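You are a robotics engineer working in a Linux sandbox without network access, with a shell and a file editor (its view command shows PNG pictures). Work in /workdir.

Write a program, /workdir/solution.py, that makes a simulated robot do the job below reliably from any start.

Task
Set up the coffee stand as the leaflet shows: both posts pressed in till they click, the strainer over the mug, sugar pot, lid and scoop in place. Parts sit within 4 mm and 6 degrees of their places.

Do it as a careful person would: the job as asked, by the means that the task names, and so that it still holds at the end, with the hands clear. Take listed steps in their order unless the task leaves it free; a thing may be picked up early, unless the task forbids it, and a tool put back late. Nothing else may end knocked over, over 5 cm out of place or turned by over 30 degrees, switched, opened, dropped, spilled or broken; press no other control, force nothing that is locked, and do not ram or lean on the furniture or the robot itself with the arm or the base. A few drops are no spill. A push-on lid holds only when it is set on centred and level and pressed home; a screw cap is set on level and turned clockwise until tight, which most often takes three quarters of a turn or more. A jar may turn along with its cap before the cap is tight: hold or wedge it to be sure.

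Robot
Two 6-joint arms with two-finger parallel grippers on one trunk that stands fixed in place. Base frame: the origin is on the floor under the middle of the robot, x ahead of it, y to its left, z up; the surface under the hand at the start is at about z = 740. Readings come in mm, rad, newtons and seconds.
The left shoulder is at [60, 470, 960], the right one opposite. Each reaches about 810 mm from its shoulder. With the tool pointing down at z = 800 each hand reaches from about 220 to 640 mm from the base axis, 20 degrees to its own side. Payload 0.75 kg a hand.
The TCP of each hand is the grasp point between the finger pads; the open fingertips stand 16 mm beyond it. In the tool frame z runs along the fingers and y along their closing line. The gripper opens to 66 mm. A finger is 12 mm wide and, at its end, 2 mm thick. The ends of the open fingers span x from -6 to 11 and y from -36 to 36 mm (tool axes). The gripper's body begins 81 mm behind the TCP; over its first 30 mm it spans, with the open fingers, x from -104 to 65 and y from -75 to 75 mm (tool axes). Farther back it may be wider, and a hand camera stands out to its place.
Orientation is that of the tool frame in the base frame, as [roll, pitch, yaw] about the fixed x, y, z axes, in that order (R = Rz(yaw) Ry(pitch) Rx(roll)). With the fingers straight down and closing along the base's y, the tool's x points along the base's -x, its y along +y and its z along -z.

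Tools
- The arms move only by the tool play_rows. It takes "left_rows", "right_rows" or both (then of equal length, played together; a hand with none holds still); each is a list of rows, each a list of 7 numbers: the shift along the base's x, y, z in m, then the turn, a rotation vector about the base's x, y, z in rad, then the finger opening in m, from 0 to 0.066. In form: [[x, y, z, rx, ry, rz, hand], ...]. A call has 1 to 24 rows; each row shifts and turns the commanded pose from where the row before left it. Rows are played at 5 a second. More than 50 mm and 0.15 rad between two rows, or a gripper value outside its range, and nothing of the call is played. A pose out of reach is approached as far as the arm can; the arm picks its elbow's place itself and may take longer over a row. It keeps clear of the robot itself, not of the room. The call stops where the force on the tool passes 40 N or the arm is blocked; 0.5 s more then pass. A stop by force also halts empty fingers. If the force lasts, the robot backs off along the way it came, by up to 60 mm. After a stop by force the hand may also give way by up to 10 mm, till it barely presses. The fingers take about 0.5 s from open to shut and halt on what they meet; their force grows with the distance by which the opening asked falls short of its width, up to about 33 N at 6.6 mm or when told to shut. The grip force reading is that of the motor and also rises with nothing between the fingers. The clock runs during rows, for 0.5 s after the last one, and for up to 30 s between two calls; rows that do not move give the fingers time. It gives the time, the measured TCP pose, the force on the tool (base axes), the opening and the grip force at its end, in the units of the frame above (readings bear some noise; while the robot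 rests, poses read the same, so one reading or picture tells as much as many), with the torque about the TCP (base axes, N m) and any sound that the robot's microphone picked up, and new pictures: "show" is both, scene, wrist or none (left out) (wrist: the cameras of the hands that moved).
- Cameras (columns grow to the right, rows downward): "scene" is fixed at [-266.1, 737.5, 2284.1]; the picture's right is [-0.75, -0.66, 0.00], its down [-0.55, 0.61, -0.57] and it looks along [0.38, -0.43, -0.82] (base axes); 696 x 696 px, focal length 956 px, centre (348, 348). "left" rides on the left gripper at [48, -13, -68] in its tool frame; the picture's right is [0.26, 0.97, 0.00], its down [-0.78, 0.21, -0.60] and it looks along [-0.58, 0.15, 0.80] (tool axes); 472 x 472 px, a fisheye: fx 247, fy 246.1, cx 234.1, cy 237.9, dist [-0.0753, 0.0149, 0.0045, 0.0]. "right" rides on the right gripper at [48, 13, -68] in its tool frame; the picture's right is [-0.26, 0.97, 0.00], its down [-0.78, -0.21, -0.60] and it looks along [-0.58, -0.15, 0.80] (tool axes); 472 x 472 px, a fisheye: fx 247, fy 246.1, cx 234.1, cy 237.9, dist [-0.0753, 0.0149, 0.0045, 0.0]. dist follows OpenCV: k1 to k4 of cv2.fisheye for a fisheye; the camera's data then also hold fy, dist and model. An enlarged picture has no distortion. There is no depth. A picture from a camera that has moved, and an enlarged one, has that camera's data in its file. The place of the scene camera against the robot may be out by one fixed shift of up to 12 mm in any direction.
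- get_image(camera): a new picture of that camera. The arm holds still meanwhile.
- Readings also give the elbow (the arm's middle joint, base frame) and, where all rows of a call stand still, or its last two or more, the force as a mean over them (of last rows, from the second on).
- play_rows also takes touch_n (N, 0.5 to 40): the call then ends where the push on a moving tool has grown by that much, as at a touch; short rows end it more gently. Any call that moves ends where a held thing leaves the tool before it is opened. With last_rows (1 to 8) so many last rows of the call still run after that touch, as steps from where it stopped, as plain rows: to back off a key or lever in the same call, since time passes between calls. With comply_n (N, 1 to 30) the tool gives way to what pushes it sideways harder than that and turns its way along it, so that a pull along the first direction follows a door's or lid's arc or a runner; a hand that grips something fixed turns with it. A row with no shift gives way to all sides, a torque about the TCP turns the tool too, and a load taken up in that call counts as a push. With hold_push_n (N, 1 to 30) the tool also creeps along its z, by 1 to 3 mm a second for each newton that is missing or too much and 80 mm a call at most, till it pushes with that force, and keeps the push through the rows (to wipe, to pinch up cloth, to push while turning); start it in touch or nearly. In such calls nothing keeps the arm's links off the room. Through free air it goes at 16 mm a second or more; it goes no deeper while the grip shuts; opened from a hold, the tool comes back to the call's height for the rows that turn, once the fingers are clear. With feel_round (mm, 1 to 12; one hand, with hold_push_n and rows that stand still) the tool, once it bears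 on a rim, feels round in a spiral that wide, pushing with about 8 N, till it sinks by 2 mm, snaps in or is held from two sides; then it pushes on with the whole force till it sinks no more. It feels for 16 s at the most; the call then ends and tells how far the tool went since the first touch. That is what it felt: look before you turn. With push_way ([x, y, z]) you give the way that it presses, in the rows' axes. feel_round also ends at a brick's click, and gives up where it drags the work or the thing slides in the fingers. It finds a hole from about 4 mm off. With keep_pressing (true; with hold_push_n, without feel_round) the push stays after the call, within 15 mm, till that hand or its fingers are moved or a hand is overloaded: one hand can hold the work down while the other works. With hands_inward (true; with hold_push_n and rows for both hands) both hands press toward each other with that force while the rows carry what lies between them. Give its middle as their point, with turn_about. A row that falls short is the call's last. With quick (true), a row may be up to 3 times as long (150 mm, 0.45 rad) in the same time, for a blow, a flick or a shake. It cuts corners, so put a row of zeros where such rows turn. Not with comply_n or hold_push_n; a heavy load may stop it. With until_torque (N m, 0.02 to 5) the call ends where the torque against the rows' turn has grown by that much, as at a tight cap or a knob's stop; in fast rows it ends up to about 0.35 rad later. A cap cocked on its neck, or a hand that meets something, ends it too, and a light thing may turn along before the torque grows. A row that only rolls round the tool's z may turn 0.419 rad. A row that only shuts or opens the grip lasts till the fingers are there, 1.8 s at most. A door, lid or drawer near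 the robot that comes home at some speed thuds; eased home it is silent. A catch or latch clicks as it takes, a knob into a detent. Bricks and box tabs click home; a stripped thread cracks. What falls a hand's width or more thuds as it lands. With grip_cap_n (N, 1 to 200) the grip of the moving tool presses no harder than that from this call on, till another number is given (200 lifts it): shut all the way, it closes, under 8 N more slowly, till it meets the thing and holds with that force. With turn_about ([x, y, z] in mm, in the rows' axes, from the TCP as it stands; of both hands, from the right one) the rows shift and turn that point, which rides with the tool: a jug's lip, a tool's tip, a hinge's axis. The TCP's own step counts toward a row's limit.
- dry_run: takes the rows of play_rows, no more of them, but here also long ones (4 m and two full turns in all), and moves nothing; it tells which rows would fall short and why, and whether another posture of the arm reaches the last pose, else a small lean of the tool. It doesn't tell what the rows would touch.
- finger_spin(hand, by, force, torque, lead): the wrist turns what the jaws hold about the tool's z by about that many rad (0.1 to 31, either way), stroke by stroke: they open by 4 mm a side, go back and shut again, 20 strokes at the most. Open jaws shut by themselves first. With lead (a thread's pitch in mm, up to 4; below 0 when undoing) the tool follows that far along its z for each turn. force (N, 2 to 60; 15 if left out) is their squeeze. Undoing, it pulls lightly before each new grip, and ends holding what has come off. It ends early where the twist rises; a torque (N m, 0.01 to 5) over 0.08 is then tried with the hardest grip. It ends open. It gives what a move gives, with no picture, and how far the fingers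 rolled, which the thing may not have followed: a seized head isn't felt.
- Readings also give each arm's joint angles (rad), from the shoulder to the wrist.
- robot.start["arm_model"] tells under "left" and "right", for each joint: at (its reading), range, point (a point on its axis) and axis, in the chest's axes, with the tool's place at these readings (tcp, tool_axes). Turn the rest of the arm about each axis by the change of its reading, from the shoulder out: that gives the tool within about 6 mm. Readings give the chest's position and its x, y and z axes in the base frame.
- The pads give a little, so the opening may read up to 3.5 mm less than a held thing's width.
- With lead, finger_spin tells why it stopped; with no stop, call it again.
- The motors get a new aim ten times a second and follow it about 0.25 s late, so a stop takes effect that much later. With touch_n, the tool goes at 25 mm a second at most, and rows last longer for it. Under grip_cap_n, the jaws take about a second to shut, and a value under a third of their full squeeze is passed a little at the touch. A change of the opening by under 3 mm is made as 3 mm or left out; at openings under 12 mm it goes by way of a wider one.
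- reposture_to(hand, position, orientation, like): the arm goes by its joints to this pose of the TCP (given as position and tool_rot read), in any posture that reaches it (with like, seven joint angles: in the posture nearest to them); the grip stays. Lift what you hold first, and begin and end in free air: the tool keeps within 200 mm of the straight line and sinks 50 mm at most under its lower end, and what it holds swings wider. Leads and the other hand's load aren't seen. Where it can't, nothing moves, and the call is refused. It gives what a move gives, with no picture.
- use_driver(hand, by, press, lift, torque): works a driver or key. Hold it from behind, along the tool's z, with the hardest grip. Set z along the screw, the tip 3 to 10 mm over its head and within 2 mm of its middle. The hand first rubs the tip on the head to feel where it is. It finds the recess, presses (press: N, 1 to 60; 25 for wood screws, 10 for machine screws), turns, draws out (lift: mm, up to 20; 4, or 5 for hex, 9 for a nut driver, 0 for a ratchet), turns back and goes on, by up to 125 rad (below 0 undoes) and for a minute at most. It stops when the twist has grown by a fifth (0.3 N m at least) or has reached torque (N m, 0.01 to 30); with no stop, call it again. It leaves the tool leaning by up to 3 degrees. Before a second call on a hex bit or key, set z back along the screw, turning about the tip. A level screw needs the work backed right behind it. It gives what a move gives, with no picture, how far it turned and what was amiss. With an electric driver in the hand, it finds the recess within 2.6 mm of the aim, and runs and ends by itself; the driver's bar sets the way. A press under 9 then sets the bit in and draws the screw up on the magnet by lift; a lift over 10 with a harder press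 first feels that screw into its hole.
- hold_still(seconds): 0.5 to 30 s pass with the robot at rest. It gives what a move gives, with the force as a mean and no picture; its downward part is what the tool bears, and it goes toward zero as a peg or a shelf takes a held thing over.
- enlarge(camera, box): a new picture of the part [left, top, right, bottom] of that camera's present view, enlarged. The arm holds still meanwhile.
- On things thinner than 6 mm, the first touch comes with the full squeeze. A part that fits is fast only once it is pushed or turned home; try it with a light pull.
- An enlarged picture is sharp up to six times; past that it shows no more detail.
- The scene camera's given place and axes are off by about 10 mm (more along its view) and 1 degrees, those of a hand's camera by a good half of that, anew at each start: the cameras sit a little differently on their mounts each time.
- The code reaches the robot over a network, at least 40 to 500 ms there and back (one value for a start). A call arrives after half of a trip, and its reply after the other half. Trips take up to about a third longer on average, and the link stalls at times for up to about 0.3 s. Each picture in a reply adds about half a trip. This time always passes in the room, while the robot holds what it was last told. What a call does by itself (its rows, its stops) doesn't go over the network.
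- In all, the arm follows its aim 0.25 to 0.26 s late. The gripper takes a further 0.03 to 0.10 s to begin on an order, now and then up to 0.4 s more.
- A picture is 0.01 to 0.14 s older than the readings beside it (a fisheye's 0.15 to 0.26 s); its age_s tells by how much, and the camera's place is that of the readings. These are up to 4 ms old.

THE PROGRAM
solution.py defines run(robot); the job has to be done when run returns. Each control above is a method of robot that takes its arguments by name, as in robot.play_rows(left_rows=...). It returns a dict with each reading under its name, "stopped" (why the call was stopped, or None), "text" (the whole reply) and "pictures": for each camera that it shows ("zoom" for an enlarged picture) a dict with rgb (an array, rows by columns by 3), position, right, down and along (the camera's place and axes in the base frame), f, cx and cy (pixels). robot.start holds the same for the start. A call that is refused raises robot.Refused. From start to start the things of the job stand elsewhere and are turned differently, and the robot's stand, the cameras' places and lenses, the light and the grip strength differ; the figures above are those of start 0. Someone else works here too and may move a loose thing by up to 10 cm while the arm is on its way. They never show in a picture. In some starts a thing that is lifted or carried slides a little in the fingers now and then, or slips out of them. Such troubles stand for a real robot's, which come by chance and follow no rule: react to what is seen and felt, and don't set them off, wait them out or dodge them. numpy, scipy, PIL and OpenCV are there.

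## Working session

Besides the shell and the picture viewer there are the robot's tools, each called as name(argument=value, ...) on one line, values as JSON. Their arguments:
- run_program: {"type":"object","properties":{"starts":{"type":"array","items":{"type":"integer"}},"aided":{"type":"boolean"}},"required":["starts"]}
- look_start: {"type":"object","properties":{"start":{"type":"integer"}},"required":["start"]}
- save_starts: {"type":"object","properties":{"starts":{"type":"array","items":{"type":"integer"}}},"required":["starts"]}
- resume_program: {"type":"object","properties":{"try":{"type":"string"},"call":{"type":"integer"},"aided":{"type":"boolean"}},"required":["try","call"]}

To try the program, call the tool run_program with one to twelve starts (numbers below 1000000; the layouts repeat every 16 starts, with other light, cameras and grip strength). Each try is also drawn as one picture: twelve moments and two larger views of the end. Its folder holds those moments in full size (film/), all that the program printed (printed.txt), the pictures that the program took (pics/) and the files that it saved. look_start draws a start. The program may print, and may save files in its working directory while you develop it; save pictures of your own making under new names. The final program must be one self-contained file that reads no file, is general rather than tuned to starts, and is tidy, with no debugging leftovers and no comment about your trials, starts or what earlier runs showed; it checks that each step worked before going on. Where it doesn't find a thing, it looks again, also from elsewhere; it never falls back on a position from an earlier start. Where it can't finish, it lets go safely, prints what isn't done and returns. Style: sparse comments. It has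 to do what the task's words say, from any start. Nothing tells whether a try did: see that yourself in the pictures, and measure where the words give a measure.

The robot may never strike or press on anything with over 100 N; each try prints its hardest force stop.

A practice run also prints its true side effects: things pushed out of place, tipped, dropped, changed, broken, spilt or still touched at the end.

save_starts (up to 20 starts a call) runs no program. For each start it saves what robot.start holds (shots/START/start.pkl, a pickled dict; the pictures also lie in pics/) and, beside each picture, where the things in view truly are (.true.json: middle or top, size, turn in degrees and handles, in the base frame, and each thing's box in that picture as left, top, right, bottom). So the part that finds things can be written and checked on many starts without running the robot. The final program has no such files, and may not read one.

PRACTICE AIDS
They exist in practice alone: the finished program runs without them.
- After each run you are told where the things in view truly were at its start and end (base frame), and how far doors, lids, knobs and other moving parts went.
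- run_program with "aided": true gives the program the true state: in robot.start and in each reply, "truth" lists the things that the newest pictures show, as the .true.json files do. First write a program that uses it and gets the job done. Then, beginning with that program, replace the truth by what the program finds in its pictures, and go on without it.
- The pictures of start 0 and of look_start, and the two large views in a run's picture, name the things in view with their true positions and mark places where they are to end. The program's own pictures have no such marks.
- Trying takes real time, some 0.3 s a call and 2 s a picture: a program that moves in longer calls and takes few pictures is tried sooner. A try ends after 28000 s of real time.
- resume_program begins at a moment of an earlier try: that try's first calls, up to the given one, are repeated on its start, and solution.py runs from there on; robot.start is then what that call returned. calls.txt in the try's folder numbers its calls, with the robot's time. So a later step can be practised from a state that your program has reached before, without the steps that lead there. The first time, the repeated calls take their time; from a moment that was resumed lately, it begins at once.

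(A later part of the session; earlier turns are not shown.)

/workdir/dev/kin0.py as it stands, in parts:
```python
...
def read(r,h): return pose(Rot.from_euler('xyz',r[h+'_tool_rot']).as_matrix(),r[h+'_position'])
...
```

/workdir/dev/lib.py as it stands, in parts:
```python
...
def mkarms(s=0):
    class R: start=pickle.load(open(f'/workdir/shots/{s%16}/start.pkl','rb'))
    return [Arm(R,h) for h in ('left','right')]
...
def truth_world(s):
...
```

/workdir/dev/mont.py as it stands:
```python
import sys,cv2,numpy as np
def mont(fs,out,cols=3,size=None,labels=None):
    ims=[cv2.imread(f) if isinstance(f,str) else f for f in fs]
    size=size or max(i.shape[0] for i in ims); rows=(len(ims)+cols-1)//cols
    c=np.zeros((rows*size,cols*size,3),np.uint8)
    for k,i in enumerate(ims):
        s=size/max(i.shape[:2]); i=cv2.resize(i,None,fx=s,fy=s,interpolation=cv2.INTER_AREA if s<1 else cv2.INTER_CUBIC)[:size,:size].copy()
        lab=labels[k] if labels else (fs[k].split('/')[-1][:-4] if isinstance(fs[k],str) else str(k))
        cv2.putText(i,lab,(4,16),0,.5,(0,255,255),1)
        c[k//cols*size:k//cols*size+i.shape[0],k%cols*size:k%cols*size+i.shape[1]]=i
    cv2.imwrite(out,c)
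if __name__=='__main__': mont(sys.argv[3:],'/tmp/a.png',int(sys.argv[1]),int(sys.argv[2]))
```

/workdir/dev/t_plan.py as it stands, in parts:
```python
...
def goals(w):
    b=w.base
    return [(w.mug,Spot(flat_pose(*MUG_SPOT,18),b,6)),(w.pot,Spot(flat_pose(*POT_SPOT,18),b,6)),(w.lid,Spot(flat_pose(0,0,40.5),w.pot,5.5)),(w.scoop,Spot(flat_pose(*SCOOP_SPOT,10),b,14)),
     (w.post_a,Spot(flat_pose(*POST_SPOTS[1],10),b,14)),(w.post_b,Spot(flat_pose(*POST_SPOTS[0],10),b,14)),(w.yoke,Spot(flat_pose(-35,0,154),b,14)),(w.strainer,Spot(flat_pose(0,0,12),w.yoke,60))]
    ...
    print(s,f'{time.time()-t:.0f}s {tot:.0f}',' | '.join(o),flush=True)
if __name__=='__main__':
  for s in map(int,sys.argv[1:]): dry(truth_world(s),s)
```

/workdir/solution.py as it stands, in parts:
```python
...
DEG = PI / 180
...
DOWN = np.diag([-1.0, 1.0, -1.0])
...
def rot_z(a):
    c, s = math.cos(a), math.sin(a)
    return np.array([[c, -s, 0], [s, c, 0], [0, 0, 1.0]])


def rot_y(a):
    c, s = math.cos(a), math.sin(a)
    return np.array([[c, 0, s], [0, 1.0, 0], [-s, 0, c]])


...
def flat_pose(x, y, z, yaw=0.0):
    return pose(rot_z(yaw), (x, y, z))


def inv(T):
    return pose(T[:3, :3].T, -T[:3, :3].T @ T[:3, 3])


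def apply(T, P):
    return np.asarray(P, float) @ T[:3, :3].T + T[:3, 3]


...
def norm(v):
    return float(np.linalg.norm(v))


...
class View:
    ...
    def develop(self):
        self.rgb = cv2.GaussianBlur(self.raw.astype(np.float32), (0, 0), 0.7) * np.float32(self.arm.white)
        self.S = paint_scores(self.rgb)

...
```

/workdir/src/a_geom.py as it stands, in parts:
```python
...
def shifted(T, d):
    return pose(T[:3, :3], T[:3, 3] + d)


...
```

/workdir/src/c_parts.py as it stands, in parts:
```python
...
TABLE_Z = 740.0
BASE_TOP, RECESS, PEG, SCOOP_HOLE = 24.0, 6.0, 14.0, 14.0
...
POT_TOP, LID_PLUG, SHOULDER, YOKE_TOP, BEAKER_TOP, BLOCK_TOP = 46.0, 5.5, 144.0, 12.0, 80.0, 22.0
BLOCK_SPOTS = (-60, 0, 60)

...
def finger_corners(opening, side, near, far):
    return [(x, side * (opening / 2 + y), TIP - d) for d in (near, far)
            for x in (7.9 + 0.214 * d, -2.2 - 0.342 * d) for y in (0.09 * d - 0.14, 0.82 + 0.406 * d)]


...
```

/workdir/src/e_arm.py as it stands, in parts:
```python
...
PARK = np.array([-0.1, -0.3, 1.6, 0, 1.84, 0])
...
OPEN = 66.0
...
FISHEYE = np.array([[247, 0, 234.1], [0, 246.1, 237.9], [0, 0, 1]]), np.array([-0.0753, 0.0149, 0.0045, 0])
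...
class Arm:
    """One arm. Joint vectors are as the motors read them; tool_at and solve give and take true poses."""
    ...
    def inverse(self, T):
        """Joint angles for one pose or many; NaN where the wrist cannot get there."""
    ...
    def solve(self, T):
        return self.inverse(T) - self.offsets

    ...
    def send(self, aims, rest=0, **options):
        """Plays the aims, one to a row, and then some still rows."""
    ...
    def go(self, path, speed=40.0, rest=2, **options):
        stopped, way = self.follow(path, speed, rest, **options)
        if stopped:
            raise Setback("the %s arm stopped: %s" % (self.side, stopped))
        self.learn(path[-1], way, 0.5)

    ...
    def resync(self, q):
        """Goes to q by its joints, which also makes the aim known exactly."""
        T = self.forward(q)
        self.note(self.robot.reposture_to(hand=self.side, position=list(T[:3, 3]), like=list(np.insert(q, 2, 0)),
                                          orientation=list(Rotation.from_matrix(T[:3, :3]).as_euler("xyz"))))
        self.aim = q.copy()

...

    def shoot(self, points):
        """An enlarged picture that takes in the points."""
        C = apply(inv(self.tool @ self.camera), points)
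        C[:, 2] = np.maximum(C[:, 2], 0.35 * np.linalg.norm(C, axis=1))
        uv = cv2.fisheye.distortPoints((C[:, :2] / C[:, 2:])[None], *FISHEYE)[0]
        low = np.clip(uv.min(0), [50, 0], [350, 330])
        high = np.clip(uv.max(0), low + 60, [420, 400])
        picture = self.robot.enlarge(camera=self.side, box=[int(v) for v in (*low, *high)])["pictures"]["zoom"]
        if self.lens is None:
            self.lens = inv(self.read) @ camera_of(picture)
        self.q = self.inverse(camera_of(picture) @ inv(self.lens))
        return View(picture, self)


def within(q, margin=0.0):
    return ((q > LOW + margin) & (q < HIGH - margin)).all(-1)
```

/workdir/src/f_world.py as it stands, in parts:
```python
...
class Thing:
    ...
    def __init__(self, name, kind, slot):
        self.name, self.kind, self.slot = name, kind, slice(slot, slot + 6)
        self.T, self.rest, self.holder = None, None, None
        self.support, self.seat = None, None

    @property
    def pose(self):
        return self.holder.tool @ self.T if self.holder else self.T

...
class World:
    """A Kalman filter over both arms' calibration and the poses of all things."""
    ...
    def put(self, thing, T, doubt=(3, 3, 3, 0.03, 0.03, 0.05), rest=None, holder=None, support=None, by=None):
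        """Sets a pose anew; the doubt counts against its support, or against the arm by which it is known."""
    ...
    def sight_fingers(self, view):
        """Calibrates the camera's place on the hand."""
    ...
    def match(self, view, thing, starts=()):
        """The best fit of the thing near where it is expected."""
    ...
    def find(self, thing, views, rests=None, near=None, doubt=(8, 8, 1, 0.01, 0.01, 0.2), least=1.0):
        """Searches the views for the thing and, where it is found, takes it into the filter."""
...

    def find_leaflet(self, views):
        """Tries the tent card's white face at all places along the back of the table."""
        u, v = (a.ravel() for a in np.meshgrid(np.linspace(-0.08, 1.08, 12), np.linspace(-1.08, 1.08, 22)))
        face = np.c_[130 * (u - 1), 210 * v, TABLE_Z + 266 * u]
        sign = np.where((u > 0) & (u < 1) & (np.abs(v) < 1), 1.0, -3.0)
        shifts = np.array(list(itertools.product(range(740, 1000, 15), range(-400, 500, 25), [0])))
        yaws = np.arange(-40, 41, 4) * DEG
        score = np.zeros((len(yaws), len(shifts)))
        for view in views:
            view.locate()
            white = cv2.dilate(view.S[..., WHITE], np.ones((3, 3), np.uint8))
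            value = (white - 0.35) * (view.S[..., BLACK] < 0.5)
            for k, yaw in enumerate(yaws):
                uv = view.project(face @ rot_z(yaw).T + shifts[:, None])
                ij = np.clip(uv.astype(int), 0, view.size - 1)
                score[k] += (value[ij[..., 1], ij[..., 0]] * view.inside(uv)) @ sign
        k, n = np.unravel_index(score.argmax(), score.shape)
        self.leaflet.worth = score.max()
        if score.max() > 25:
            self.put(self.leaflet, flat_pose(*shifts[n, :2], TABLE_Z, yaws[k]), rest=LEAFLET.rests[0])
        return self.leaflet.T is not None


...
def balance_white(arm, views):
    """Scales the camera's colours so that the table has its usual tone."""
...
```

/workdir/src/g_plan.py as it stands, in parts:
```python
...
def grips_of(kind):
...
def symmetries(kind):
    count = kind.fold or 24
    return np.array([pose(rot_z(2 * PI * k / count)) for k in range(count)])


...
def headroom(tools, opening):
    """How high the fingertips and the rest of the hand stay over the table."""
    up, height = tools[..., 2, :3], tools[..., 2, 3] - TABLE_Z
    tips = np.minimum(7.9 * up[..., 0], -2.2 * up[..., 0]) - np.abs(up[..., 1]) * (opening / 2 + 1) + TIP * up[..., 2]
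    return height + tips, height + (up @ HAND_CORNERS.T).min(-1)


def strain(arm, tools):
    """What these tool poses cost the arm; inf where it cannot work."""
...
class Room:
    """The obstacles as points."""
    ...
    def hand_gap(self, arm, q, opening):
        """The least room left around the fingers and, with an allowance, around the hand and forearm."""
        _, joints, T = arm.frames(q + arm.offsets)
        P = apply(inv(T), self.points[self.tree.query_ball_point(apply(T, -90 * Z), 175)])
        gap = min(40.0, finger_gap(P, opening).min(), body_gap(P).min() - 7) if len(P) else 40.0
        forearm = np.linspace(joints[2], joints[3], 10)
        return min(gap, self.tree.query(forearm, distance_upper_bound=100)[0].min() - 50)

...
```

```bash
cd /workdir; export OMP_NUM_THREADS=1 OPENBLAS_NUM_THREADS=1; cat > /tmp/d.py <<'E'
exec(open('/workdir/dev/t_plan.py').read().split("if __name__")[0])
def dbg(w,th,T,lift):
    room=Room(w,th); out=[]
    for arm in w.arms:
        n=[0,0,0]; best=(-99,)
        for S in symmetries(th.kind):
            for g in grips_of(th.kind):
                A=T@S@g.G; tips,body=headroom(A,g.opening)
                if not(tips>-.5 and body>11): continue
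                n[0]+=1
                P=np.array([A,shifted(A,-A[:3,2]*g.standoff),shifted(A,Z*lift)])
                if not np.isfinite(strain(arm,P)).all(): continue
                n[1]+=1; gap=min(room.hand_gap(arm,q,g.opening) for q in arm.solve(P)); best=max(best,(round(gap),round(math.acos(-A[2,2])/DEG)))
                n[2]+=gap>3
        out.append((arm.side[0],n,best))
    return out
for s,n in [(1,'scoop'),(2,'scoop'),(3,'lid'),(3,'scoop'),(4,'mug'),(5,'scoop'),(6,'scoop'),(7,'scoop'),(8,'pot'),(8,'scoop'),(12,'scoop'),(13,'scoop'),(14,'scoop')]:
    w=truth_world(s); th=getattr(w,n); T=th.T
    for t,g in goals(w):
        if t is th: break
        w.put(t,g.T)
    print(s,n,dbg(w,th,T,24),dbg(w,th,g.T,20))
E
python3 /tmp/d.py
```

```text
{'base': 56, 'mug': 310, 'pot': 42, 'lid': 28, 'post': 115, 'scoop': 544, 'yoke': 120, 'strainer': 202} 1.6074566841125488
1 scoop [('l', [97, 34, np.int64(0)], (-4, 30)), ('r', [97, 0, 0], (-99,))] [('l', [196, 85, np.int64(85)], (40, 70)), ('r', [196, 52, np.int64(15)], (37, 40))]
2 scoop [('l', [97, 0, 0], (-99,)), ('r', [97, 0, 0], (-99,))] [('l', [196, 45, np.int64(17)], (39, 30)), ('r', [196, 79, np.int64(37)], (40, 40))]
3 lid [('l', [480, 0, 0], (-99,)), ('r', [480, 16, np.int64(0)], (-18, 40))] [('l', [624, 360, np.int64(292)], (15, 30)), ('r', [624, 330, np.int64(284)], (15, 30))]
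3 scoop [('l', [97, 1, np.int64(0)], (-33, 40)), ('r', [97, 0, 0], (-99,))] [('l', [196, 29, np.int64(13)], (37, 20)), ('r', [196, 107, np.int64(96)], (40, 70))]
4 mug [('l', [168, 0, 0], (-99,)), ('r', [168, 16, np.int64(0)], (-3, 30))] [('l', [198, 34, np.int64(25)], (25, 50)), ('r', [198, 4, np.int64(2)], (14, 50))]
5 scoop [('l', [97, 18, np.int64(0)], (-15, 40)), ('r', [97, 0, 0], (-99,))] [('l', [196, 0, 0], (-99,)), ('r', [196, 68, np.int64(21)], (39, 30))]
6 scoop [('l', [97, 86, np.int64(41)], (15, 20)), ('r', [97, 0, 0], (-99,))] [('l', [196, 72, np.int64(8)], (34, 64)), ('r', [196, 0, 0], (-99,))]
7 scoop [('l', [97, 4, np.int64(0)], (-12, 30)), ('r', [97, 0, 0], (-99,))] [('l', [196, 118, np.int64(56)], (40, 40)), ('r', [196, 38, np.int64(35)], (40, 48))]
8 pot [('l', [480, 0, 0], (-99,)), ('r', [480, 32, np.int64(0)], (-3, 30))] [('l', [576, 310, np.int64(268)], (16, 40)), ('r', [576, 292, np.int64(208)], (16, 40))]
8 scoop [('l', [97, 0, 0], (-99,)), ('r', [97, 0, 0], (-99,))] [('l', [196, 81, np.int64(26)], (39, 30)), ('r', [196, 43, np.int64(41)], (40, 50))]
12 scoop [('l', [97, 4, np.int64(0)], (-33, 40)), ('r', [97, 0, 0], (-99,))] [('l', [196, 56, np.int64(21)], (39, 30)), ('r', [196, 33, np.int64(30)], (40, 48))]
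13 scoop [('l', [97, 0, 0], (-99,)), ('r', [97, 0, 0], (-99,))] [('l', [196, 55, np.int64(16)], (39, 30)), ('r', [196, 0, 0], (-99,))]
14 scoop [('l', [97, 13, np.int64(0)], (-21, 40)), ('r', [97, 0, 0], (-99,))] [('l', [196, 78, np.int64(46)], (40, 48)), ('r', [196, 0, 0], (-99,))]
```

```bash
cd /workdir; python3 - <<'E'
def sub(p,a,b):
    s=open(p).read(); assert a in s,(p,a); open(p,'w').write(s.replace(a,b))
sub('src/e_arm.py','''    def shoot(self, points):
        """An enlarged picture that takes in the points."""
        C = apply(inv(self.tool @ self.camera), points)
        C[:, 2] = np.maximum(C[:, 2], 0.35 * np.linalg.norm(C, axis=1))
        uv = cv2.fisheye.distortPoints((C[:, :2] / C[:, 2:])[None], *FISHEYE)[0]
        low = np.clip(uv.min(0), [50, 0], [350, 330])
        high = np.clip(uv.max(0), low + 60, [420, 400])
''','''    def shoot(self, points=None):
        """An enlarged picture that takes in the points, or a wide one."""
        low, high = (95, 45), (375, 285)
        if points is not None:
            C = apply(inv(self.tool @ self.camera), points)
            C[:, 2] = np.maximum(C[:, 2], 0.35 * np.linalg.norm(C, axis=1))
            uv = cv2.fisheye.distortPoints((C[:, :2] / C[:, 2:])[None], *FISHEYE)[0]
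            low = np.clip(uv.min(0), [85, 30], [330, 300])
            high = np.clip(uv.max(0), low + 60, [390, 360])
''')
sub('src/f_world.py','''    def find_leaflet(self, views):''','''    def find_posts(self, views, posts):
        """Tries each hole of the peg block for a post."""
        seats, scores = [self.block.T @ pose(p=(x, 0, BLOCK_TOP - PEG)) for x in BLOCK_SPOTS], []
        for T in seats:
            self.put(posts[0], T, (1, 1, 1, 0.02, 0.02, 0.1), support=self.block)
            fits = [self.match(view, posts[0]) for view in views]
            scores.append(sum(f.quality * f.cover for f in fits) / (10 + sum(f.cover for f in fits)))
        posts[0].T = None
        for post, k in zip(posts, np.argsort(scores)[::-1]):
            post.worth = scores[k]
            if scores[k] > 0.62:
                self.put(post, seats[k], (1, 1, 1, 0.02, 0.02, 0.1), pose(p=seats[k][:3, 3] * Z), support=self.block)
                post.depth = PEG
        self.scores = scores

    def find_all(self, views):
        """Searches the views for all that is not known yet, the big things first."""
        for thing in (self.base, self.leaflet, self.block, self.post_a, self.yoke, self.strainer, self.pot, self.lid,
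                      self.mug, self.rest, self.scoop):
            if thing is self.post_a:
                posts = [post for post in (self.post_a, self.post_b) if post.T is None]
                if posts and self.block.T is not None:
                    self.find_posts(views, posts)
            elif thing.T is not None:
                continue
            elif thing is self.leaflet:
                self.find_leaflet(views)
            elif thing is self.yoke:
                self.find(thing, views, doubt=(8, 8, 8, 0.15, 0.15, 0.2))
            elif thing is self.strainer:
                if self.find(thing, views, [pose(p=(0, 0, TABLE_Z + BEAKER_TOP))]):
                    self.put(self.beaker, flat_pose(*thing.T[:2, 3], TABLE_Z))
                    thing.depth = SOCK
            else:
                self.find(thing, views)

    def find_leaflet(self, views):''')
sub('src/f_world.py','''        self.support, self.seat = None, None
''','''        self.support, self.seat, self.depth, self.grip = None, None, 0.0, None
''')
sub('src/c_parts.py','BLOCK_SPOTS = (-60, 0, 60)','BLOCK_SPOTS, SOCK = (-60, 0, 60), 60.0')
E
cat > src/h_job.py <<'E'


# ---------------------------------------------------------------- the job

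# Where the left hand stands to look over the table: x, y, z, heading, lean and roll. The right one mirrors it.
LOOKOUTS = [(300, 400, 1070, 0, -5, 0), (510, 390, 1040, -25, 5, 25), (450, 150, 1020, -20, 0, -10), (270, 130, 1040, -45, -8, 10)]
FURTHER_LOOKOUTS = [(580, 260, 1000, 10, 15, 0), (540, 520, 1020, -50, 0, 0), (330, 0, 990, -20, 15, 0), (300, 330, 1020, -90, 0, 30)]


class Job:
    def __init__(self, robot):
        self.arms = [Arm(robot, side) for side in ("left", "right")]
        self.world = World(self.arms)

    def lookout(self, arm, place):
        x, y, z, heading, lean, roll = place
        R = rot_z(-arm.sign * heading * DEG) @ rot_y(-lean * DEG) @ DOWN @ rot_z(arm.sign * roll * DEG)
        return arm.solve(pose(R, (x, -arm.sign * y, z)))

    def finger_view(self, arm):
        return arm.shoot(apply(arm.tool, [p for side in (1, -1) for p in finger_corners(arm.opening, side, -8, 30)]))

    def survey(self):
        """Looks over the table from above, calibrating each camera by its fingers on the way."""
        w, views = self.world, []
        for arm in self.arms:
            arm.send([arm.aim + arm.inverse(shifted(arm.read, max(0.0, 1060 - arm.read[2, 3]) * Z)) - arm.q])
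            arm.resync(PARK)
        for arm in self.arms:
            wide, close = [], []
            for k, place in enumerate(LOOKOUTS):
                arm.grip = 30 if k == 1 else OPEN
                arm.go(np.linspace(arm.q, self.lookout(arm, place), 8)[1:], rest=4)
                wide.append(arm.shoot())
                if k < 2:
                    close.append(self.finger_view(arm))
            arm.go(np.linspace(arm.q, PARK, 8)[1:])
            balance_white(arm, wide)
            for view in close:
                view.develop()
                w.sight_fingers(view)
            views += wide
            self.kept = getattr(self, "kept", []) + [(v, "f") for v in close] + [(v, "s") for v in wide]
        w.find_all(views)
E
cat > dev/e6.py <<'E'
import pickle
def run(robot):
    j=Job(robot); j.survey(); w=j.world
    print(' '.join(f'{t.name[:4]}{t.worth:.2f}' for t in w.things if hasattr(t,'worth')),np.round(w.scores,2))
    pickle.dump(([(v.arm.side,tag,v.q,v.opening,v.f,v.centre,v.raw) for v,tag in j.kept],{t.name:t.T for t in w.things}),open('views.pkl','wb'))
E
cat src/*.py dev/e6.py > solution.py; python3 - <<'E'
exec(open('/workdir/dev/lib.py').read())
class R: start=pickle.load(open('/workdir/shots/0/start.pkl','rb'))
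j=Job(R)
for p in LOOKOUTS+FURTHER_LOOKOUTS:
    q=j.lookout(j.arms[0],p); print(p,q,within(q,.05),j.lookout(j.arms[1],p)-q)
for s in range(16):
    for a in mkarms(s):
        q=a.inverse(shifted(a.read,max(0,1060-a.read[2,3])*Z))
        if not within(q): print(s,a.side,a.q,q)
E
```

```text
(300, 400, 1070, 0, -5, 0) [ 0.27 -0.31  1.86  0.02  1.67  0.27] True [0. 0. 0. 0. 0. 0.]
(510, 390, 1040, -25, 5, 25) [0.17 0.28 1.27 0.02 1.51 0.17] True [0. 0. 0. 0. 0. 0.]
(450, 150, 1020, -20, 0, -10) [ 0.69  0.54  0.91 -0.    1.68  0.16] True [0. 0. 0. 0. 0. 0.]
(270, 130, 1040, -45, -8, 10) [1.   0.23 1.34 0.03 1.7  0.39] True [0. 0. 0. 0. 0. 0.]
(580, 260, 1000, 10, 15, 0) [ 0.44  0.6   0.91 -0.15  1.42  0.62] True [0. 0. 0. 0. 0. 0.]
(540, 520, 1020, -50, 0, 0) [-0.1   0.44  1.08 -0.    1.62 -0.98] True [0. 0. 0. 0. 0. 0.]
(330, 0, 990, -20, 15, 0) [ 1.12  0.53  1.06 -0.18  1.37  0.79] True [0. 0. 0. 0. 0. 0.]
(300, 330, 1020, -90, 0, 30) [ 0.53 -0.26  1.98 -0.    1.42 -0.52] True [0. 0. 0. 0. 0. 0.]
```

run_program(starts=[0,1,2,3,4,5,6,7], aided=true)

```text
start 0: the program ran to its end; ended at 45 s after 26 calls; force stops 0; side effects: none; picture: runs/008_start0/film.png
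truly, at the start (base frame, mm): stand base middle [321.0, 48.0, 752.0], turned -58.0 degrees; coffee scoop middle [595.0, 57.0, 746.0], turned 5.0 degrees; enamel mug middle [508.0, 19.0, 768.0], turned -47.0 degrees; sugar pot middle [690.0, -341.0, 763.0], turned -139.0 degrees; sugar pot lid middle [369.0, -293.0, 753.0], turned -88.0 degrees; ring yoke middle [376.0, 293.0, 754.0], turned -108.0 degrees; flannel strainer middle [518.0, -257.0, 796.0], turned -43.0 degrees; turned post middle [620.0, 359.0, 827.0], turned -100.0 degrees; turned post middle [610.0, 300.0, 827.0], turned -100.0 degrees; strainer beaker middle [534.0, -239.0, 780.0], turned -113.0 degrees; yoke rest middle [402.0, 258.0, 746.0], turned -66.0 degrees
truly, at the end (base frame, mm): stand base middle [321.0, 48.0, 752.0], turned -58.0 degrees; coffee scoop middle [595.0, 57.0, 746.0], turned 5.0 degrees; enamel mug middle [508.0, 19.0, 768.0], turned -47.0 degrees; sugar pot middle [690.0, -341.0, 763.0], turned -139.0 degrees; sugar pot lid middle [369.0, -293.0, 753.0], turned -88.0 degrees; ring yoke middle [376.0, 293.0, 754.0], turned -108.0 degrees; flannel strainer middle [518.0, -257.0, 796.0], turned -43.0 degrees; turned post middle [620.0, 359.0, 827.0], turned -100.0 degrees; turned post middle [610.0, 300.0, 827.0], turned -100.0 degrees
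base1.79 leaf150.02 bloc1.50 rest1.64 mug1.24 pot1.63 lid1.71 scoo1.61 post0.84 post0.81 yoke1.63 stra1.78 [0.09 0.84 0.81]

start 1: the program ran to its end; ended at 40 s after 26 calls; force stops 0; side effects: none; picture: runs/008_start1/film.png
truly, at the start (base frame, mm): stand base middle [398.0, 32.0, 752.0], turned -6.0 degrees; coffee scoop middle [662.0, 350.0, 746.0], turned 35.0 degrees; enamel mug middle [428.0, -101.0, 768.0], turned -122.0 degrees; sugar pot middle [479.0, -387.0, 763.0], turned 140.0 degrees; sugar pot lid middle [624.0, 67.0, 753.0], turned -119.0 degrees; ring yoke middle [315.0, 281.0, 746.0], turned 144.0 degrees; flannel strainer middle [566.0, -243.0, 796.0], turned -23.0 degrees; turned post middle [547.0, 436.0, 827.0], turned -87.0 degrees; turned post middle [550.0, 376.0, 827.0], turned -87.0 degrees; yoke rest middle [465.0, 300.0, 746.0], turned -90.0 degrees; peg block middle [550.0, 376.0, 751.0], turned -87.0 degrees; strainer beaker middle [576.0, -221.0, 780.0], turned -93.0 degrees
truly, at the end (base frame, mm): stand base middle [398.0, 32.0, 752.0], turned -6.0 degrees; coffee scoop middle [662.0, 350.0, 746.0], turned 35.0 degrees; enamel mug middle [428.0, -101.0, 768.0], turned -122.0 degrees; sugar pot middle [479.0, -387.0, 763.0], turned 140.0 degrees; sugar pot lid middle [624.0, 67.0, 753.0], turned -119.0 degrees; ring yoke middle [315.0, 281.0, 746.0], turned 144.0 degrees; flannel strainer middle [566.0, -243.0, 796.0], turned -23.0 degrees; turned post middle [547.0, 436.0, 827.0], turned -87.0 degrees; turned post middle [550.0, 376.0, 827.0], turned -87.0 degrees
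base1.81 leaf173.03 bloc1.55 rest1.72 mug1.23 pot1.65 lid1.74 scoo1.61 post0.86 post0.78 yoke1.46 stra1.66 [0.06 0.86 0.78]

start 2: the program ran to its end; ended at 40 s after 26 calls; force stops 0; side effects: none; picture: runs/008_start2/film.png
truly, at the start (base frame, mm): stand base middle [437.0, 61.0, 752.0], turned -129.0 degrees; coffee scoop middle [633.0, 115.0, 746.0], turned 163.0 degrees; enamel mug middle [316.0, -125.0, 768.0], turned -176.0 degrees; sugar pot middle [522.0, -422.0, 763.0], turned -21.0 degrees; sugar pot lid middle [402.0, -279.0, 753.0], turned 9.0 degrees; ring yoke middle [403.0, 276.0, 754.0], turned 163.0 degrees; flannel strainer middle [520.0, -166.0, 796.0], turned -54.0 degrees; turned post middle [627.0, 340.0, 827.0], turned -91.0 degrees; turned post middle [626.0, 280.0, 827.0], turned -91.0 degrees; strainer beaker middle [539.0, -152.0, 780.0], turned -124.0 degrees
truly, at the end (base frame, mm): stand base middle [437.0, 61.0, 752.0], turned -129.0 degrees; coffee scoop middle [633.0, 115.0, 746.0], turned 163.0 degrees; enamel mug middle [316.0, -125.0, 768.0], turned -176.0 degrees; sugar pot middle [522.0, -422.0, 763.0], turned -21.0 degrees; sugar pot lid middle [402.0, -279.0, 753.0], turned 9.0 degrees; ring yoke middle [403.0, 276.0, 754.0], turned 163.0 degrees; flannel strainer middle [520.0, -166.0, 796.0], turned -54.0 degrees; turned post middle [627.0, 340.0, 827.0], turned -91.0 degrees; turned post middle [626.0, 280.0, 827.0], turned -91.0 degrees
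base1.68 leaf189.33 bloc1.39 rest1.73 mug1.16 pot1.70 lid1.72 scoo1.70 post0.86 post0.82 yoke1.46 stra1.65 [0.09 0.82 0.86]

start 3: the program ran to its end; ended at 45 s after 26 calls; force stops 0; side effects: none; picture: runs/008_start3/film.png
truly, at the start (base frame, mm): stand base middle [425.0, 26.0, 752.0], turned -152.0 degrees; coffee scoop middle [667.0, 259.0, 746.0], turned 172.0 degrees; enamel mug middle [383.0, -183.0, 768.0], turned -49.0 degrees; sugar pot middle [452.0, -297.0, 763.0], turned 39.0 degrees; sugar pot lid middle [701.0, -218.0, 753.0], turned -15.0 degrees; ring yoke middle [409.0, 256.0, 753.0], turned -69.0 degrees; flannel strainer middle [571.0, -234.0, 796.0], turned -5.0 degrees; turned post middle [586.0, 371.0, 827.0], turned -107.0 degrees; turned post middle [569.0, 314.0, 827.0], turned -107.0 degrees; strainer beaker middle [574.0, -210.0, 780.0], turned -75.0 degrees; letter a tile middle [450.0, 1140.0, 749.0], turned -74.0 degrees; letter d tile middle [535.0, 1140.0, 749.0], turned 164.0 degrees
truly, at the end (base frame, mm): stand base middle [425.0, 26.0, 752.0], turned -152.0 degrees; coffee scoop middle [667.0, 259.0, 746.0], turned 172.0 degrees; enamel mug middle [383.0, -183.0, 768.0], turned -49.0 degrees; sugar pot middle [452.0, -297.0, 763.0], turned 39.0 degrees; sugar pot lid middle [701.0, -218.0, 753.0], turned -15.0 degrees; ring yoke middle [409.0, 256.0, 753.0], turned -69.0 degrees; flannel strainer middle [571.0, -234.0, 796.0], turned -5.0 degrees; turned post middle [586.0, 371.0, 827.0], turned -107.0 degrees; turned post middle [569.0, 314.0, 827.0], turned -107.0 degrees
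base1.73 leaf174.04 bloc1.41 rest1.79 mug1.24 pot1.62 lid1.65 scoo1.54 post0.84 post0.82 yoke1.49 stra1.64 [0.01 0.82 0.84]

start 4: the program ran to its end; ended at 43 s after 26 calls; force stops 0; side effects: none; picture: runs/008_start4/film.png
truly, at the start (base frame, mm): stand base middle [506.0, 64.0, 752.0], turned -175.0 degrees; coffee scoop middle [431.0, -111.0, 746.0], turned 26.0 degrees; enamel mug middle [645.0, -148.0, 768.0], turned -49.0 degrees; sugar pot middle [587.0, -466.0, 763.0], turned 61.0 degrees; sugar pot lid middle [324.0, -172.0, 753.0], turned 45.0 degrees; ring yoke middle [300.0, 238.0, 746.0], turned 107.0 degrees; flannel strainer middle [520.0, -195.0, 796.0], turned -1.0 degrees; turned post middle [588.0, 322.0, 827.0], turned -77.0 degrees; turned post middle [602.0, 263.0, 827.0], turned -77.0 degrees; yoke rest middle [465.0, 300.0, 746.0], turned -90.0 degrees; peg block middle [602.0, 263.0, 751.0], turned -77.0 degrees; strainer beaker middle [521.0, -171.0, 780.0], turned -71.0 degrees
truly, at the end (base frame, mm): stand base middle [506.0, 64.0, 752.0], turned -175.0 degrees; coffee scoop middle [431.0, -111.0, 746.0], turned 26.0 degrees; enamel mug middle [645.0, -148.0, 768.0], turned -49.0 degrees; sugar pot middle [587.0, -466.0, 763.0], turned 61.0 degrees; sugar pot lid middle [324.0, -172.0, 753.0], turned 45.0 degrees; ring yoke middle [300.0, 238.0, 746.0], turned 107.0 degrees; flannel strainer middle [520.0, -195.0, 796.0], turned -1.0 degrees; turned post middle [588.0, 322.0, 827.0], turned -77.0 degrees; turned post middle [602.0, 263.0, 827.0], turned -77.0 degrees
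base1.72 leaf148.34 bloc1.43 rest1.79 mug1.23 pot1.64 lid1.71 scoo1.65 post0.88 post0.84 yoke1.62 stra1.76 [0.07 0.84 0.88]

start 5: the program ran to its end; ended at 40 s after 26 calls; force stops 0; side effects: none; picture: runs/008_start5/film.png
truly, at the start (base frame, mm): stand base middle [558.0, -22.0, 752.0], turned -87.0 degrees; coffee scoop middle [665.0, 310.0, 746.0], turned 131.0 degrees; enamel mug middle [331.0, -80.0, 768.0], turned -55.0 degrees; sugar pot middle [496.0, -302.0, 763.0], turned -30.0 degrees; sugar pot lid middle [455.0, -488.0, 753.0], turned 58.0 degrees; ring yoke middle [360.0, 237.0, 754.0], turned 176.0 degrees; flannel strainer middle [622.0, -261.0, 796.0], turned -24.0 degrees; turned post middle [561.0, 381.0, 827.0], turned -89.0 degrees; turned post middle [562.0, 321.0, 827.0], turned -89.0 degrees; yoke rest middle [423.0, 289.0, 746.0], turned -85.0 degrees; peg block middle [562.0, 321.0, 751.0], turned -89.0 degrees
truly, at the end (base frame, mm): stand base middle [558.0, -22.0, 752.0], turned -87.0 degrees; coffee scoop middle [665.0, 310.0, 746.0], turned 131.0 degrees; enamel mug middle [331.0, -80.0, 768.0], turned -55.0 degrees; sugar pot middle [496.0, -302.0, 763.0], turned -30.0 degrees; sugar pot lid middle [455.0, -488.0, 753.0], turned 58.0 degrees; ring yoke middle [360.0, 237.0, 754.0], turned 176.0 degrees; flannel strainer middle [622.0, -261.0, 796.0], turned -24.0 degrees; turned post middle [561.0, 381.0, 827.0], turned -89.0 degrees; turned post middle [562.0, 321.0, 827.0], turned -89.0 degrees
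base1.81 leaf212.48 bloc1.61 rest1.59 mug1.39 pot1.65 lid1.71 scoo1.65 post0.88 post0.85 yoke1.60 stra1.56 [0.04 0.88 0.85]

start 6: the program ran to its end; ended at 44 s after 26 calls; force stops 0; side effects: none; picture: runs/008_start6/film.png
truly, at the start (base frame, mm): stand base middle [543.0, 32.0, 752.0], turned 28.0 degrees; coffee scoop middle [501.0, 380.0, 746.0], turned 125.0 degrees; enamel mug middle [525.0, -337.0, 768.0], turned -104.0 degrees; sugar pot middle [346.0, 105.0, 763.0], turned 19.0 degrees; sugar pot lid middle [332.0, -134.0, 753.0], turned -132.0 degrees; ring yoke middle [434.0, 277.0, 755.0], turned 34.0 degrees; flannel strainer middle [589.0, -179.0, 796.0], turned -18.0 degrees; turned post middle [585.0, 315.0, 827.0], turned -94.0 degrees; turned post middle [581.0, 255.0, 827.0], turned -94.0 degrees; strainer beaker middle [596.0, -157.0, 780.0], turned -88.0 degrees; yoke rest middle [440.0, 328.0, 746.0], turned -72.0 degrees; peg block middle [581.0, 255.0, 751.0], turned -94.0 degrees
truly, at the end (base frame, mm): stand base middle [543.0, 32.0, 752.0], turned 28.0 degrees; coffee scoop middle [501.0, 380.0, 746.0], turned 125.0 degrees; enamel mug middle [525.0, -337.0, 768.0], turned -104.0 degrees; sugar pot middle [346.0, 105.0, 763.0], turned 19.0 degrees; sugar pot lid middle [332.0, -134.0, 753.0], turned -132.0 degrees; ring yoke middle [434.0, 277.0, 755.0], turned 34.0 degrees; flannel strainer middle [589.0, -179.0, 796.0], turned -18.0 degrees; turned post middle [585.0, 315.0, 827.0], turned -94.0 degrees; turned post middle [581.0, 255.0, 827.0], turned -94.0 degrees
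base1.77 leaf160.29 bloc1.39 rest1.53 mug1.26 pot1.59 lid1.65 scoo1.62 post0.85 post0.82 yoke1.57 stra1.68 [0.17 0.82 0.85]

start 7: the program ran to its end; ended at 43 s after 26 calls; force stops 0; side effects: none; picture: runs/008_start7/film.png
truly, at the start (base frame, mm): stand base middle [456.0, 89.0, 752.0], turned 157.0 degrees; coffee scoop middle [643.0, 197.0, 746.0], turned -11.0 degrees; enamel mug middle [375.0, -303.0, 768.0], turned -106.0 degrees; sugar pot middle [314.0, -108.0, 763.0], turned 57.0 degrees; sugar pot lid middle [607.0, -84.0, 753.0], turned -94.0 degrees; ring yoke middle [412.0, 288.0, 754.0], turned 64.0 degrees; flannel strainer middle [664.0, -197.0, 796.0], turned -20.0 degrees; turned post middle [596.0, 423.0, 827.0], turned -89.0 degrees; turned post middle [597.0, 363.0, 827.0], turned -89.0 degrees; yoke rest middle [465.0, 301.0, 746.0], turned -90.0 degrees
truly, at the end (base frame, mm): stand base middle [456.0, 89.0, 752.0], turned 157.0 degrees; coffee scoop middle [643.0, 197.0, 746.0], turned -11.0 degrees; enamel mug middle [375.0, -303.0, 768.0], turned -106.0 degrees; sugar pot middle [314.0, -108.0, 763.0], turned 57.0 degrees; sugar pot lid middle [607.0, -84.0, 753.0], turned -94.0 degrees; ring yoke middle [412.0, 288.0, 754.0], turned 64.0 degrees; flannel strainer middle [664.0, -197.0, 796.0], turned -20.0 degrees; turned post middle [596.0, 423.0, 827.0], turned -89.0 degrees; turned post middle [597.0, 363.0, 827.0], turned -89.0 degrees
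base1.70 leaf166.08 bloc1.60 rest1.71 mug1.34 pot1.50 lid1.69 scoo1.63 post0.83 post0.82 yoke1.52 stra1.54 [0.07 0.83 0.82]
```

run_program(starts=[8,9,10,11,12,13,14,15], aided=true)

```text
start 8: the program ran to its end; ended at 45 s after 26 calls; force stops 0; side effects: none; picture: runs/009_start8/film.png
truly, at the start (base frame, mm): stand base middle [438.0, -39.0, 752.0], turned 162.0 degrees; coffee scoop middle [635.0, 30.0, 746.0], turned 137.0 degrees; enamel mug middle [608.0, -384.0, 768.0], turned 22.0 degrees; sugar pot middle [633.0, -120.0, 763.0], turned -55.0 degrees; sugar pot lid middle [413.0, -353.0, 753.0], turned 107.0 degrees; ring yoke middle [437.0, 240.0, 757.0], turned -130.0 degrees; flannel strainer middle [540.0, -248.0, 796.0], turned -30.0 degrees; turned post middle [665.0, 338.0, 827.0], turned -107.0 degrees; turned post middle [648.0, 281.0, 827.0], turned -107.0 degrees; strainer beaker middle [552.0, -228.0, 780.0], turned -100.0 degrees
truly, at the end (base frame, mm): stand base middle [438.0, -39.0, 752.0], turned 162.0 degrees; coffee scoop middle [635.0, 30.0, 746.0], turned 137.0 degrees; enamel mug middle [608.0, -384.0, 768.0], turned 22.0 degrees; sugar pot middle [633.0, -120.0, 763.0], turned -55.0 degrees; sugar pot lid middle [413.0, -353.0, 753.0], turned 107.0 degrees; ring yoke middle [437.0, 240.0, 757.0], turned -130.0 degrees; flannel strainer middle [540.0, -248.0, 796.0], turned -30.0 degrees; turned post middle [665.0, 338.0, 827.0], turned -107.0 degrees; turned post middle [648.0, 281.0, 827.0], turned -107.0 degrees
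base1.77 leaf187.43 bloc1.50 rest1.32 mug1.34 pot1.70 lid1.75 scoo1.76 post0.86 post0.77 yoke1.43 stra1.76 [0.02 0.77 0.86]

start 9: the program ran to its end; ended at 46 s after 26 calls; force stops 0; side effects: none; picture: runs/009_start9/film.png
truly, at the start (base frame, mm): stand base middle [488.0, -18.0, 752.0], turned -13.0 degrees; coffee scoop middle [484.0, 97.0, 746.0], turned 79.0 degrees; enamel mug middle [421.0, -295.0, 768.0], turned 114.0 degrees; sugar pot middle [625.0, -423.0, 763.0], turned -148.0 degrees; sugar pot lid middle [276.0, -313.0, 753.0], turned 18.0 degrees; ring yoke middle [336.0, 290.0, 746.0], turned 82.0 degrees; flannel strainer middle [576.0, -278.0, 796.0], turned 19.0 degrees; turned post middle [562.0, 321.0, 827.0], turned -82.0 degrees; turned post middle [570.0, 262.0, 827.0], turned -82.0 degrees; strainer beaker middle [569.0, -255.0, 780.0], turned -51.0 degrees; yoke rest middle [465.0, 200.0, 746.0], turned -90.0 degrees
truly, at the end (base frame, mm): stand base middle [488.0, -18.0, 752.0], turned -13.0 degrees; coffee scoop middle [484.0, 97.0, 746.0], turned 79.0 degrees; enamel mug middle [421.0, -295.0, 768.0], turned 114.0 degrees; sugar pot middle [625.0, -423.0, 763.0], turned -148.0 degrees; sugar pot lid middle [276.0, -313.0, 753.0], turned 18.0 degrees; ring yoke middle [336.0, 290.0, 746.0], turned 82.0 degrees; flannel strainer middle [576.0, -278.0, 796.0], turned 19.0 degrees; turned post middle [562.0, 321.0, 827.0], turned -82.0 degrees; turned post middle [570.0, 262.0, 827.0], turned -82.0 degrees
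base1.78 leaf198.01 bloc1.48 rest1.84 mug1.36 pot1.61 lid1.75 scoo1.67 post0.86 post0.83 yoke1.49 stra1.67 [0.   0.83 0.86]

start 10: the program ran to its end; ended at 39 s after 26 calls; force stops 0; side effects: none; picture: runs/009_start10/film.png
truly, at the start (base frame, mm): stand base middle [564.0, 191.0, 752.0], turned 33.0 degrees; coffee scoop middle [462.0, 450.0, 746.0], turned -10.0 degrees; enamel mug middle [348.0, 171.0, 768.0], turned -124.0 degrees; sugar pot middle [325.0, 2.0, 763.0], turned 47.0 degrees; sugar pot lid middle [562.0, -242.0, 753.0], turned 97.0 degrees; ring yoke middle [296.0, 326.0, 754.0], turned 160.0 degrees; flannel strainer middle [532.0, -7.0, 796.0], turned 7.0 degrees; turned post middle [607.0, 496.0, 827.0], turned -96.0 degrees; turned post middle [601.0, 437.0, 827.0], turned -96.0 degrees; yoke rest middle [361.0, 346.0, 746.0], turned -91.0 degrees; strainer beaker middle [529.0, 17.0, 780.0], turned -63.0 degrees; peg block middle [601.0, 437.0, 751.0], turned -96.0 degrees
truly, at the end (base frame, mm): stand base middle [564.0, 191.0, 752.0], turned 33.0 degrees; coffee scoop middle [462.0, 450.0, 746.0], turned -10.0 degrees; enamel mug middle [348.0, 171.0, 768.0], turned -124.0 degrees; sugar pot middle [325.0, 2.0, 763.0], turned 47.0 degrees; sugar pot lid middle [562.0, -242.0, 753.0], turned 97.0 degrees; ring yoke middle [296.0, 326.0, 754.0], turned 160.0 degrees; flannel strainer middle [532.0, -7.0, 796.0], turned 7.0 degrees; turned post middle [607.0, 496.0, 827.0], turned -96.0 degrees; turned post middle [601.0, 437.0, 827.0], turned -96.0 degrees; yoke rest middle [361.0, 346.0, 746.0], turned -91.0 degrees
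base1.68 leaf176.62 bloc1.54 rest1.46 mug1.14 pot1.62 lid1.70 scoo1.60 post0.76 post0.66 yoke1.52 stra1.71 [0.03 0.76 0.66]

start 11: the program ran to its end; ended at 39 s after 26 calls; force stops 0; side effects: none; picture: runs/009_start11/film.png
truly, at the start (base frame, mm): stand base middle [473.0, 197.0, 752.0], turned 175.0 degrees; coffee scoop middle [502.0, -41.0, 746.0], turned -144.0 degrees; enamel mug middle [326.0, 7.0, 768.0], turned 13.0 degrees; sugar pot middle [613.0, -190.0, 763.0], turned -88.0 degrees; sugar pot lid middle [651.0, -355.0, 753.0], turned -42.0 degrees; ring yoke middle [369.0, 406.0, 746.0], turned 61.0 degrees; flannel strainer middle [530.0, -160.0, 796.0], turned 0.0 degrees; turned post middle [571.0, 435.0, 827.0], turned -69.0 degrees; turned post middle [593.0, 379.0, 827.0], turned -69.0 degrees; strainer beaker middle [530.0, -136.0, 780.0], turned -70.0 degrees; yoke rest middle [465.0, 350.0, 746.0], turned -90.0 degrees; peg block middle [593.0, 379.0, 751.0], turned -69.0 degrees
truly, at the end (base frame, mm): stand base middle [473.0, 197.0, 752.0], turned 175.0 degrees; coffee scoop middle [502.0, -41.0, 746.0], turned -144.0 degrees; enamel mug middle [326.0, 7.0, 768.0], turned 13.0 degrees; sugar pot middle [613.0, -190.0, 763.0], turned -88.0 degrees; sugar pot lid middle [651.0, -355.0, 753.0], turned -42.0 degrees; ring yoke middle [369.0, 406.0, 746.0], turned 61.0 degrees; flannel strainer middle [530.0, -160.0, 796.0], turned 0.0 degrees; turned post middle [571.0, 435.0, 827.0], turned -69.0 degrees; turned post middle [593.0, 379.0, 827.0], turned -69.0 degrees
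base1.69 leaf192.43 bloc1.39 rest1.81 mug1.32 pot1.69 lid1.68 scoo1.67 post0.82 post0.81 yoke1.70 stra1.66 [0.11 0.81 0.82]

start 12: the program ran to its end; ended at 43 s after 26 calls; force stops 0; side effects: none; picture: runs/009_start12/film.png
truly, at the start (base frame, mm): stand base middle [447.0, -73.0, 752.0], turned 151.0 degrees; coffee scoop middle [688.0, 222.0, 746.0], turned -146.0 degrees; enamel mug middle [467.0, -308.0, 768.0], turned 137.0 degrees; sugar pot middle [558.0, -481.0, 763.0], turned -17.0 degrees; sugar pot lid middle [351.0, -360.0, 753.0], turned -46.0 degrees; ring yoke middle [319.0, 152.0, 746.0], turned 11.0 degrees; flannel strainer middle [591.0, -279.0, 796.0], turned 5.0 degrees; turned post middle [583.0, 276.0, 827.0], turned -97.0 degrees; turned post middle [576.0, 217.0, 827.0], turned -97.0 degrees; yoke rest middle [465.0, 200.0, 746.0], turned -90.0 degrees; strainer beaker middle [589.0, -256.0, 780.0], turned -65.0 degrees; peg block middle [576.0, 217.0, 751.0], turned -97.0 degrees
truly, at the end (base frame, mm): stand base middle [447.0, -73.0, 752.0], turned 151.0 degrees; coffee scoop middle [688.0, 222.0, 746.0], turned -146.0 degrees; enamel mug middle [467.0, -308.0, 768.0], turned 137.0 degrees; sugar pot middle [558.0, -481.0, 763.0], turned -17.0 degrees; sugar pot lid middle [351.0, -360.0, 753.0], turned -46.0 degrees; ring yoke middle [319.0, 152.0, 746.0], turned 11.0 degrees; flannel strainer middle [591.0, -279.0, 796.0], turned 5.0 degrees; turned post middle [583.0, 276.0, 827.0], turned -97.0 degrees; turned post middle [576.0, 217.0, 827.0], turned -97.0 degrees
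base1.66 leaf155.42 bloc1.42 rest1.81 mug1.34 pot1.68 lid1.69 scoo1.57 post0.88 post0.83 yoke1.66 stra1.68 [0.04 0.83 0.88]

start 13: the program ran to its end; ended at 44 s after 26 calls; force stops 0; side effects: none; picture: runs/009_start13/film.png
truly, at the start (base frame, mm): stand base middle [591.0, 184.0, 752.0], turned -92.0 degrees; coffee scoop middle [726.0, 435.0, 746.0], turned -172.0 degrees; enamel mug middle [405.0, -96.0, 768.0], turned -145.0 degrees; sugar pot middle [558.0, -189.0, 763.0], turned 157.0 degrees; sugar pot lid middle [571.0, -269.0, 753.0], turned -77.0 degrees; ring yoke middle [309.0, 121.0, 746.0], turned 103.0 degrees; flannel strainer middle [522.0, -63.0, 796.0], turned 3.0 degrees; turned post middle [567.0, 481.0, 827.0], turned -83.0 degrees; turned post middle [574.0, 421.0, 827.0], turned -83.0 degrees; strainer beaker middle [521.0, -39.0, 780.0], turned -67.0 degrees; yoke rest middle [465.0, 400.0, 746.0], turned -90.0 degrees; peg block middle [574.0, 421.0, 751.0], turned -83.0 degrees
truly, at the end (base frame, mm): stand base middle [591.0, 184.0, 752.0], turned -92.0 degrees; coffee scoop middle [726.0, 435.0, 746.0], turned -172.0 degrees; enamel mug middle [405.0, -96.0, 768.0], turned -145.0 degrees; sugar pot middle [558.0, -189.0, 763.0], turned 157.0 degrees; sugar pot lid middle [571.0, -269.0, 753.0], turned -77.0 degrees; ring yoke middle [309.0, 121.0, 746.0], turned 103.0 degrees; flannel strainer middle [522.0, -63.0, 796.0], turned 3.0 degrees; turned post middle [567.0, 481.0, 827.0], turned -83.0 degrees; turned post middle [574.0, 421.0, 827.0], turned -83.0 degrees; yoke rest middle [465.0, 400.0, 746.0], turned -90.0 degrees
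base1.78 leaf183.43 bloc1.48 rest1.78 mug1.32 pot1.61 lid1.70 scoo1.57 post0.87 post0.79 yoke1.63 stra1.63 [0.03 0.87 0.79]

start 14: the program ran to its end; ended at 41 s after 26 calls; force stops 0; side effects: none; picture: runs/009_start14/film.png
truly, at the start (base frame, mm): stand base middle [449.0, 149.0, 752.0], turned -12.0 degrees; coffee scoop middle [664.0, 436.0, 746.0], turned 171.0 degrees; enamel mug middle [631.0, 136.0, 768.0], turned -16.0 degrees; sugar pot middle [327.0, -13.0, 763.0], turned 117.0 degrees; sugar pot lid middle [424.0, -164.0, 753.0], turned -61.0 degrees; ring yoke middle [306.0, 388.0, 746.0], turned -136.0 degrees; flannel strainer middle [528.0, -33.0, 796.0], turned -56.0 degrees; turned post middle [609.0, 421.0, 827.0], turned -76.0 degrees; turned post middle [623.0, 362.0, 827.0], turned -76.0 degrees; strainer beaker middle [548.0, -20.0, 780.0], turned -126.0 degrees; yoke rest middle [465.0, 400.0, 746.0], turned -90.0 degrees; peg block middle [623.0, 362.0, 751.0], turned -76.0 degrees
truly, at the end (base frame, mm): stand base middle [449.0, 149.0, 752.0], turned -12.0 degrees; coffee scoop middle [664.0, 436.0, 746.0], turned 171.0 degrees; enamel mug middle [631.0, 136.0, 768.0], turned -16.0 degrees; sugar pot middle [327.0, -13.0, 763.0], turned 117.0 degrees; sugar pot lid middle [424.0, -164.0, 753.0], turned -61.0 degrees; ring yoke middle [306.0, 388.0, 746.0], turned -136.0 degrees; flannel strainer middle [528.0, -33.0, 796.0], turned -56.0 degrees; turned post middle [609.0, 421.0, 827.0], turned -76.0 degrees; turned post middle [623.0, 362.0, 827.0], turned -76.0 degrees; yoke rest middle [465.0, 400.0, 746.0], turned -90.0 degrees
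base1.75 leaf158.14 bloc1.47 rest1.65 mug1.26 pot1.63 lid1.68 scoo1.32 post0.84 post0.83 yoke1.65 stra1.57 [0.05 0.84 0.83]

start 15: the program ran to its end; ended at 44 s after 26 calls; force stops 0; side effects: none; picture: runs/009_start15/film.png
truly, at the start (base frame, mm): stand base middle [410.0, 34.0, 752.0], turned -167.0 degrees; coffee scoop middle [395.0, 166.0, 746.0], turned -99.0 degrees; enamel mug middle [325.0, -414.0, 768.0], turned 159.0 degrees; sugar pot middle [338.0, -256.0, 763.0], turned 142.0 degrees; sugar pot lid middle [420.0, -252.0, 753.0], turned -179.0 degrees; ring yoke middle [610.0, 65.0, 746.0], turned 103.0 degrees; flannel strainer middle [597.0, -245.0, 796.0], turned -49.0 degrees; turned post middle [639.0, 356.0, 827.0], turned -85.0 degrees; turned post middle [644.0, 296.0, 827.0], turned -85.0 degrees; strainer beaker middle [615.0, -229.0, 780.0], turned -119.0 degrees; yoke rest middle [465.0, 250.0, 746.0], turned -90.0 degrees
truly, at the end (base frame, mm): stand base middle [410.0, 34.0, 752.0], turned -167.0 degrees; coffee scoop middle [395.0, 166.0, 746.0], turned -99.0 degrees; enamel mug middle [325.0, -414.0, 768.0], turned 159.0 degrees; sugar pot middle [338.0, -256.0, 763.0], turned 142.0 degrees; sugar pot lid middle [420.0, -252.0, 753.0], turned -179.0 degrees; ring yoke middle [610.0, 65.0, 746.0], turned 103.0 degrees; flannel strainer middle [597.0, -245.0, 796.0], turned -49.0 degrees; turned post middle [639.0, 356.0, 827.0], turned -85.0 degrees; turned post middle [644.0, 296.0, 827.0], turned -85.0 degrees
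base1.65 leaf191.29 bloc1.45 rest1.81 mug1.23 pot1.67 lid1.72 scoo1.60 post0.84 post0.79 yoke1.63 stra1.67 [0.04 0.79 0.84]
```

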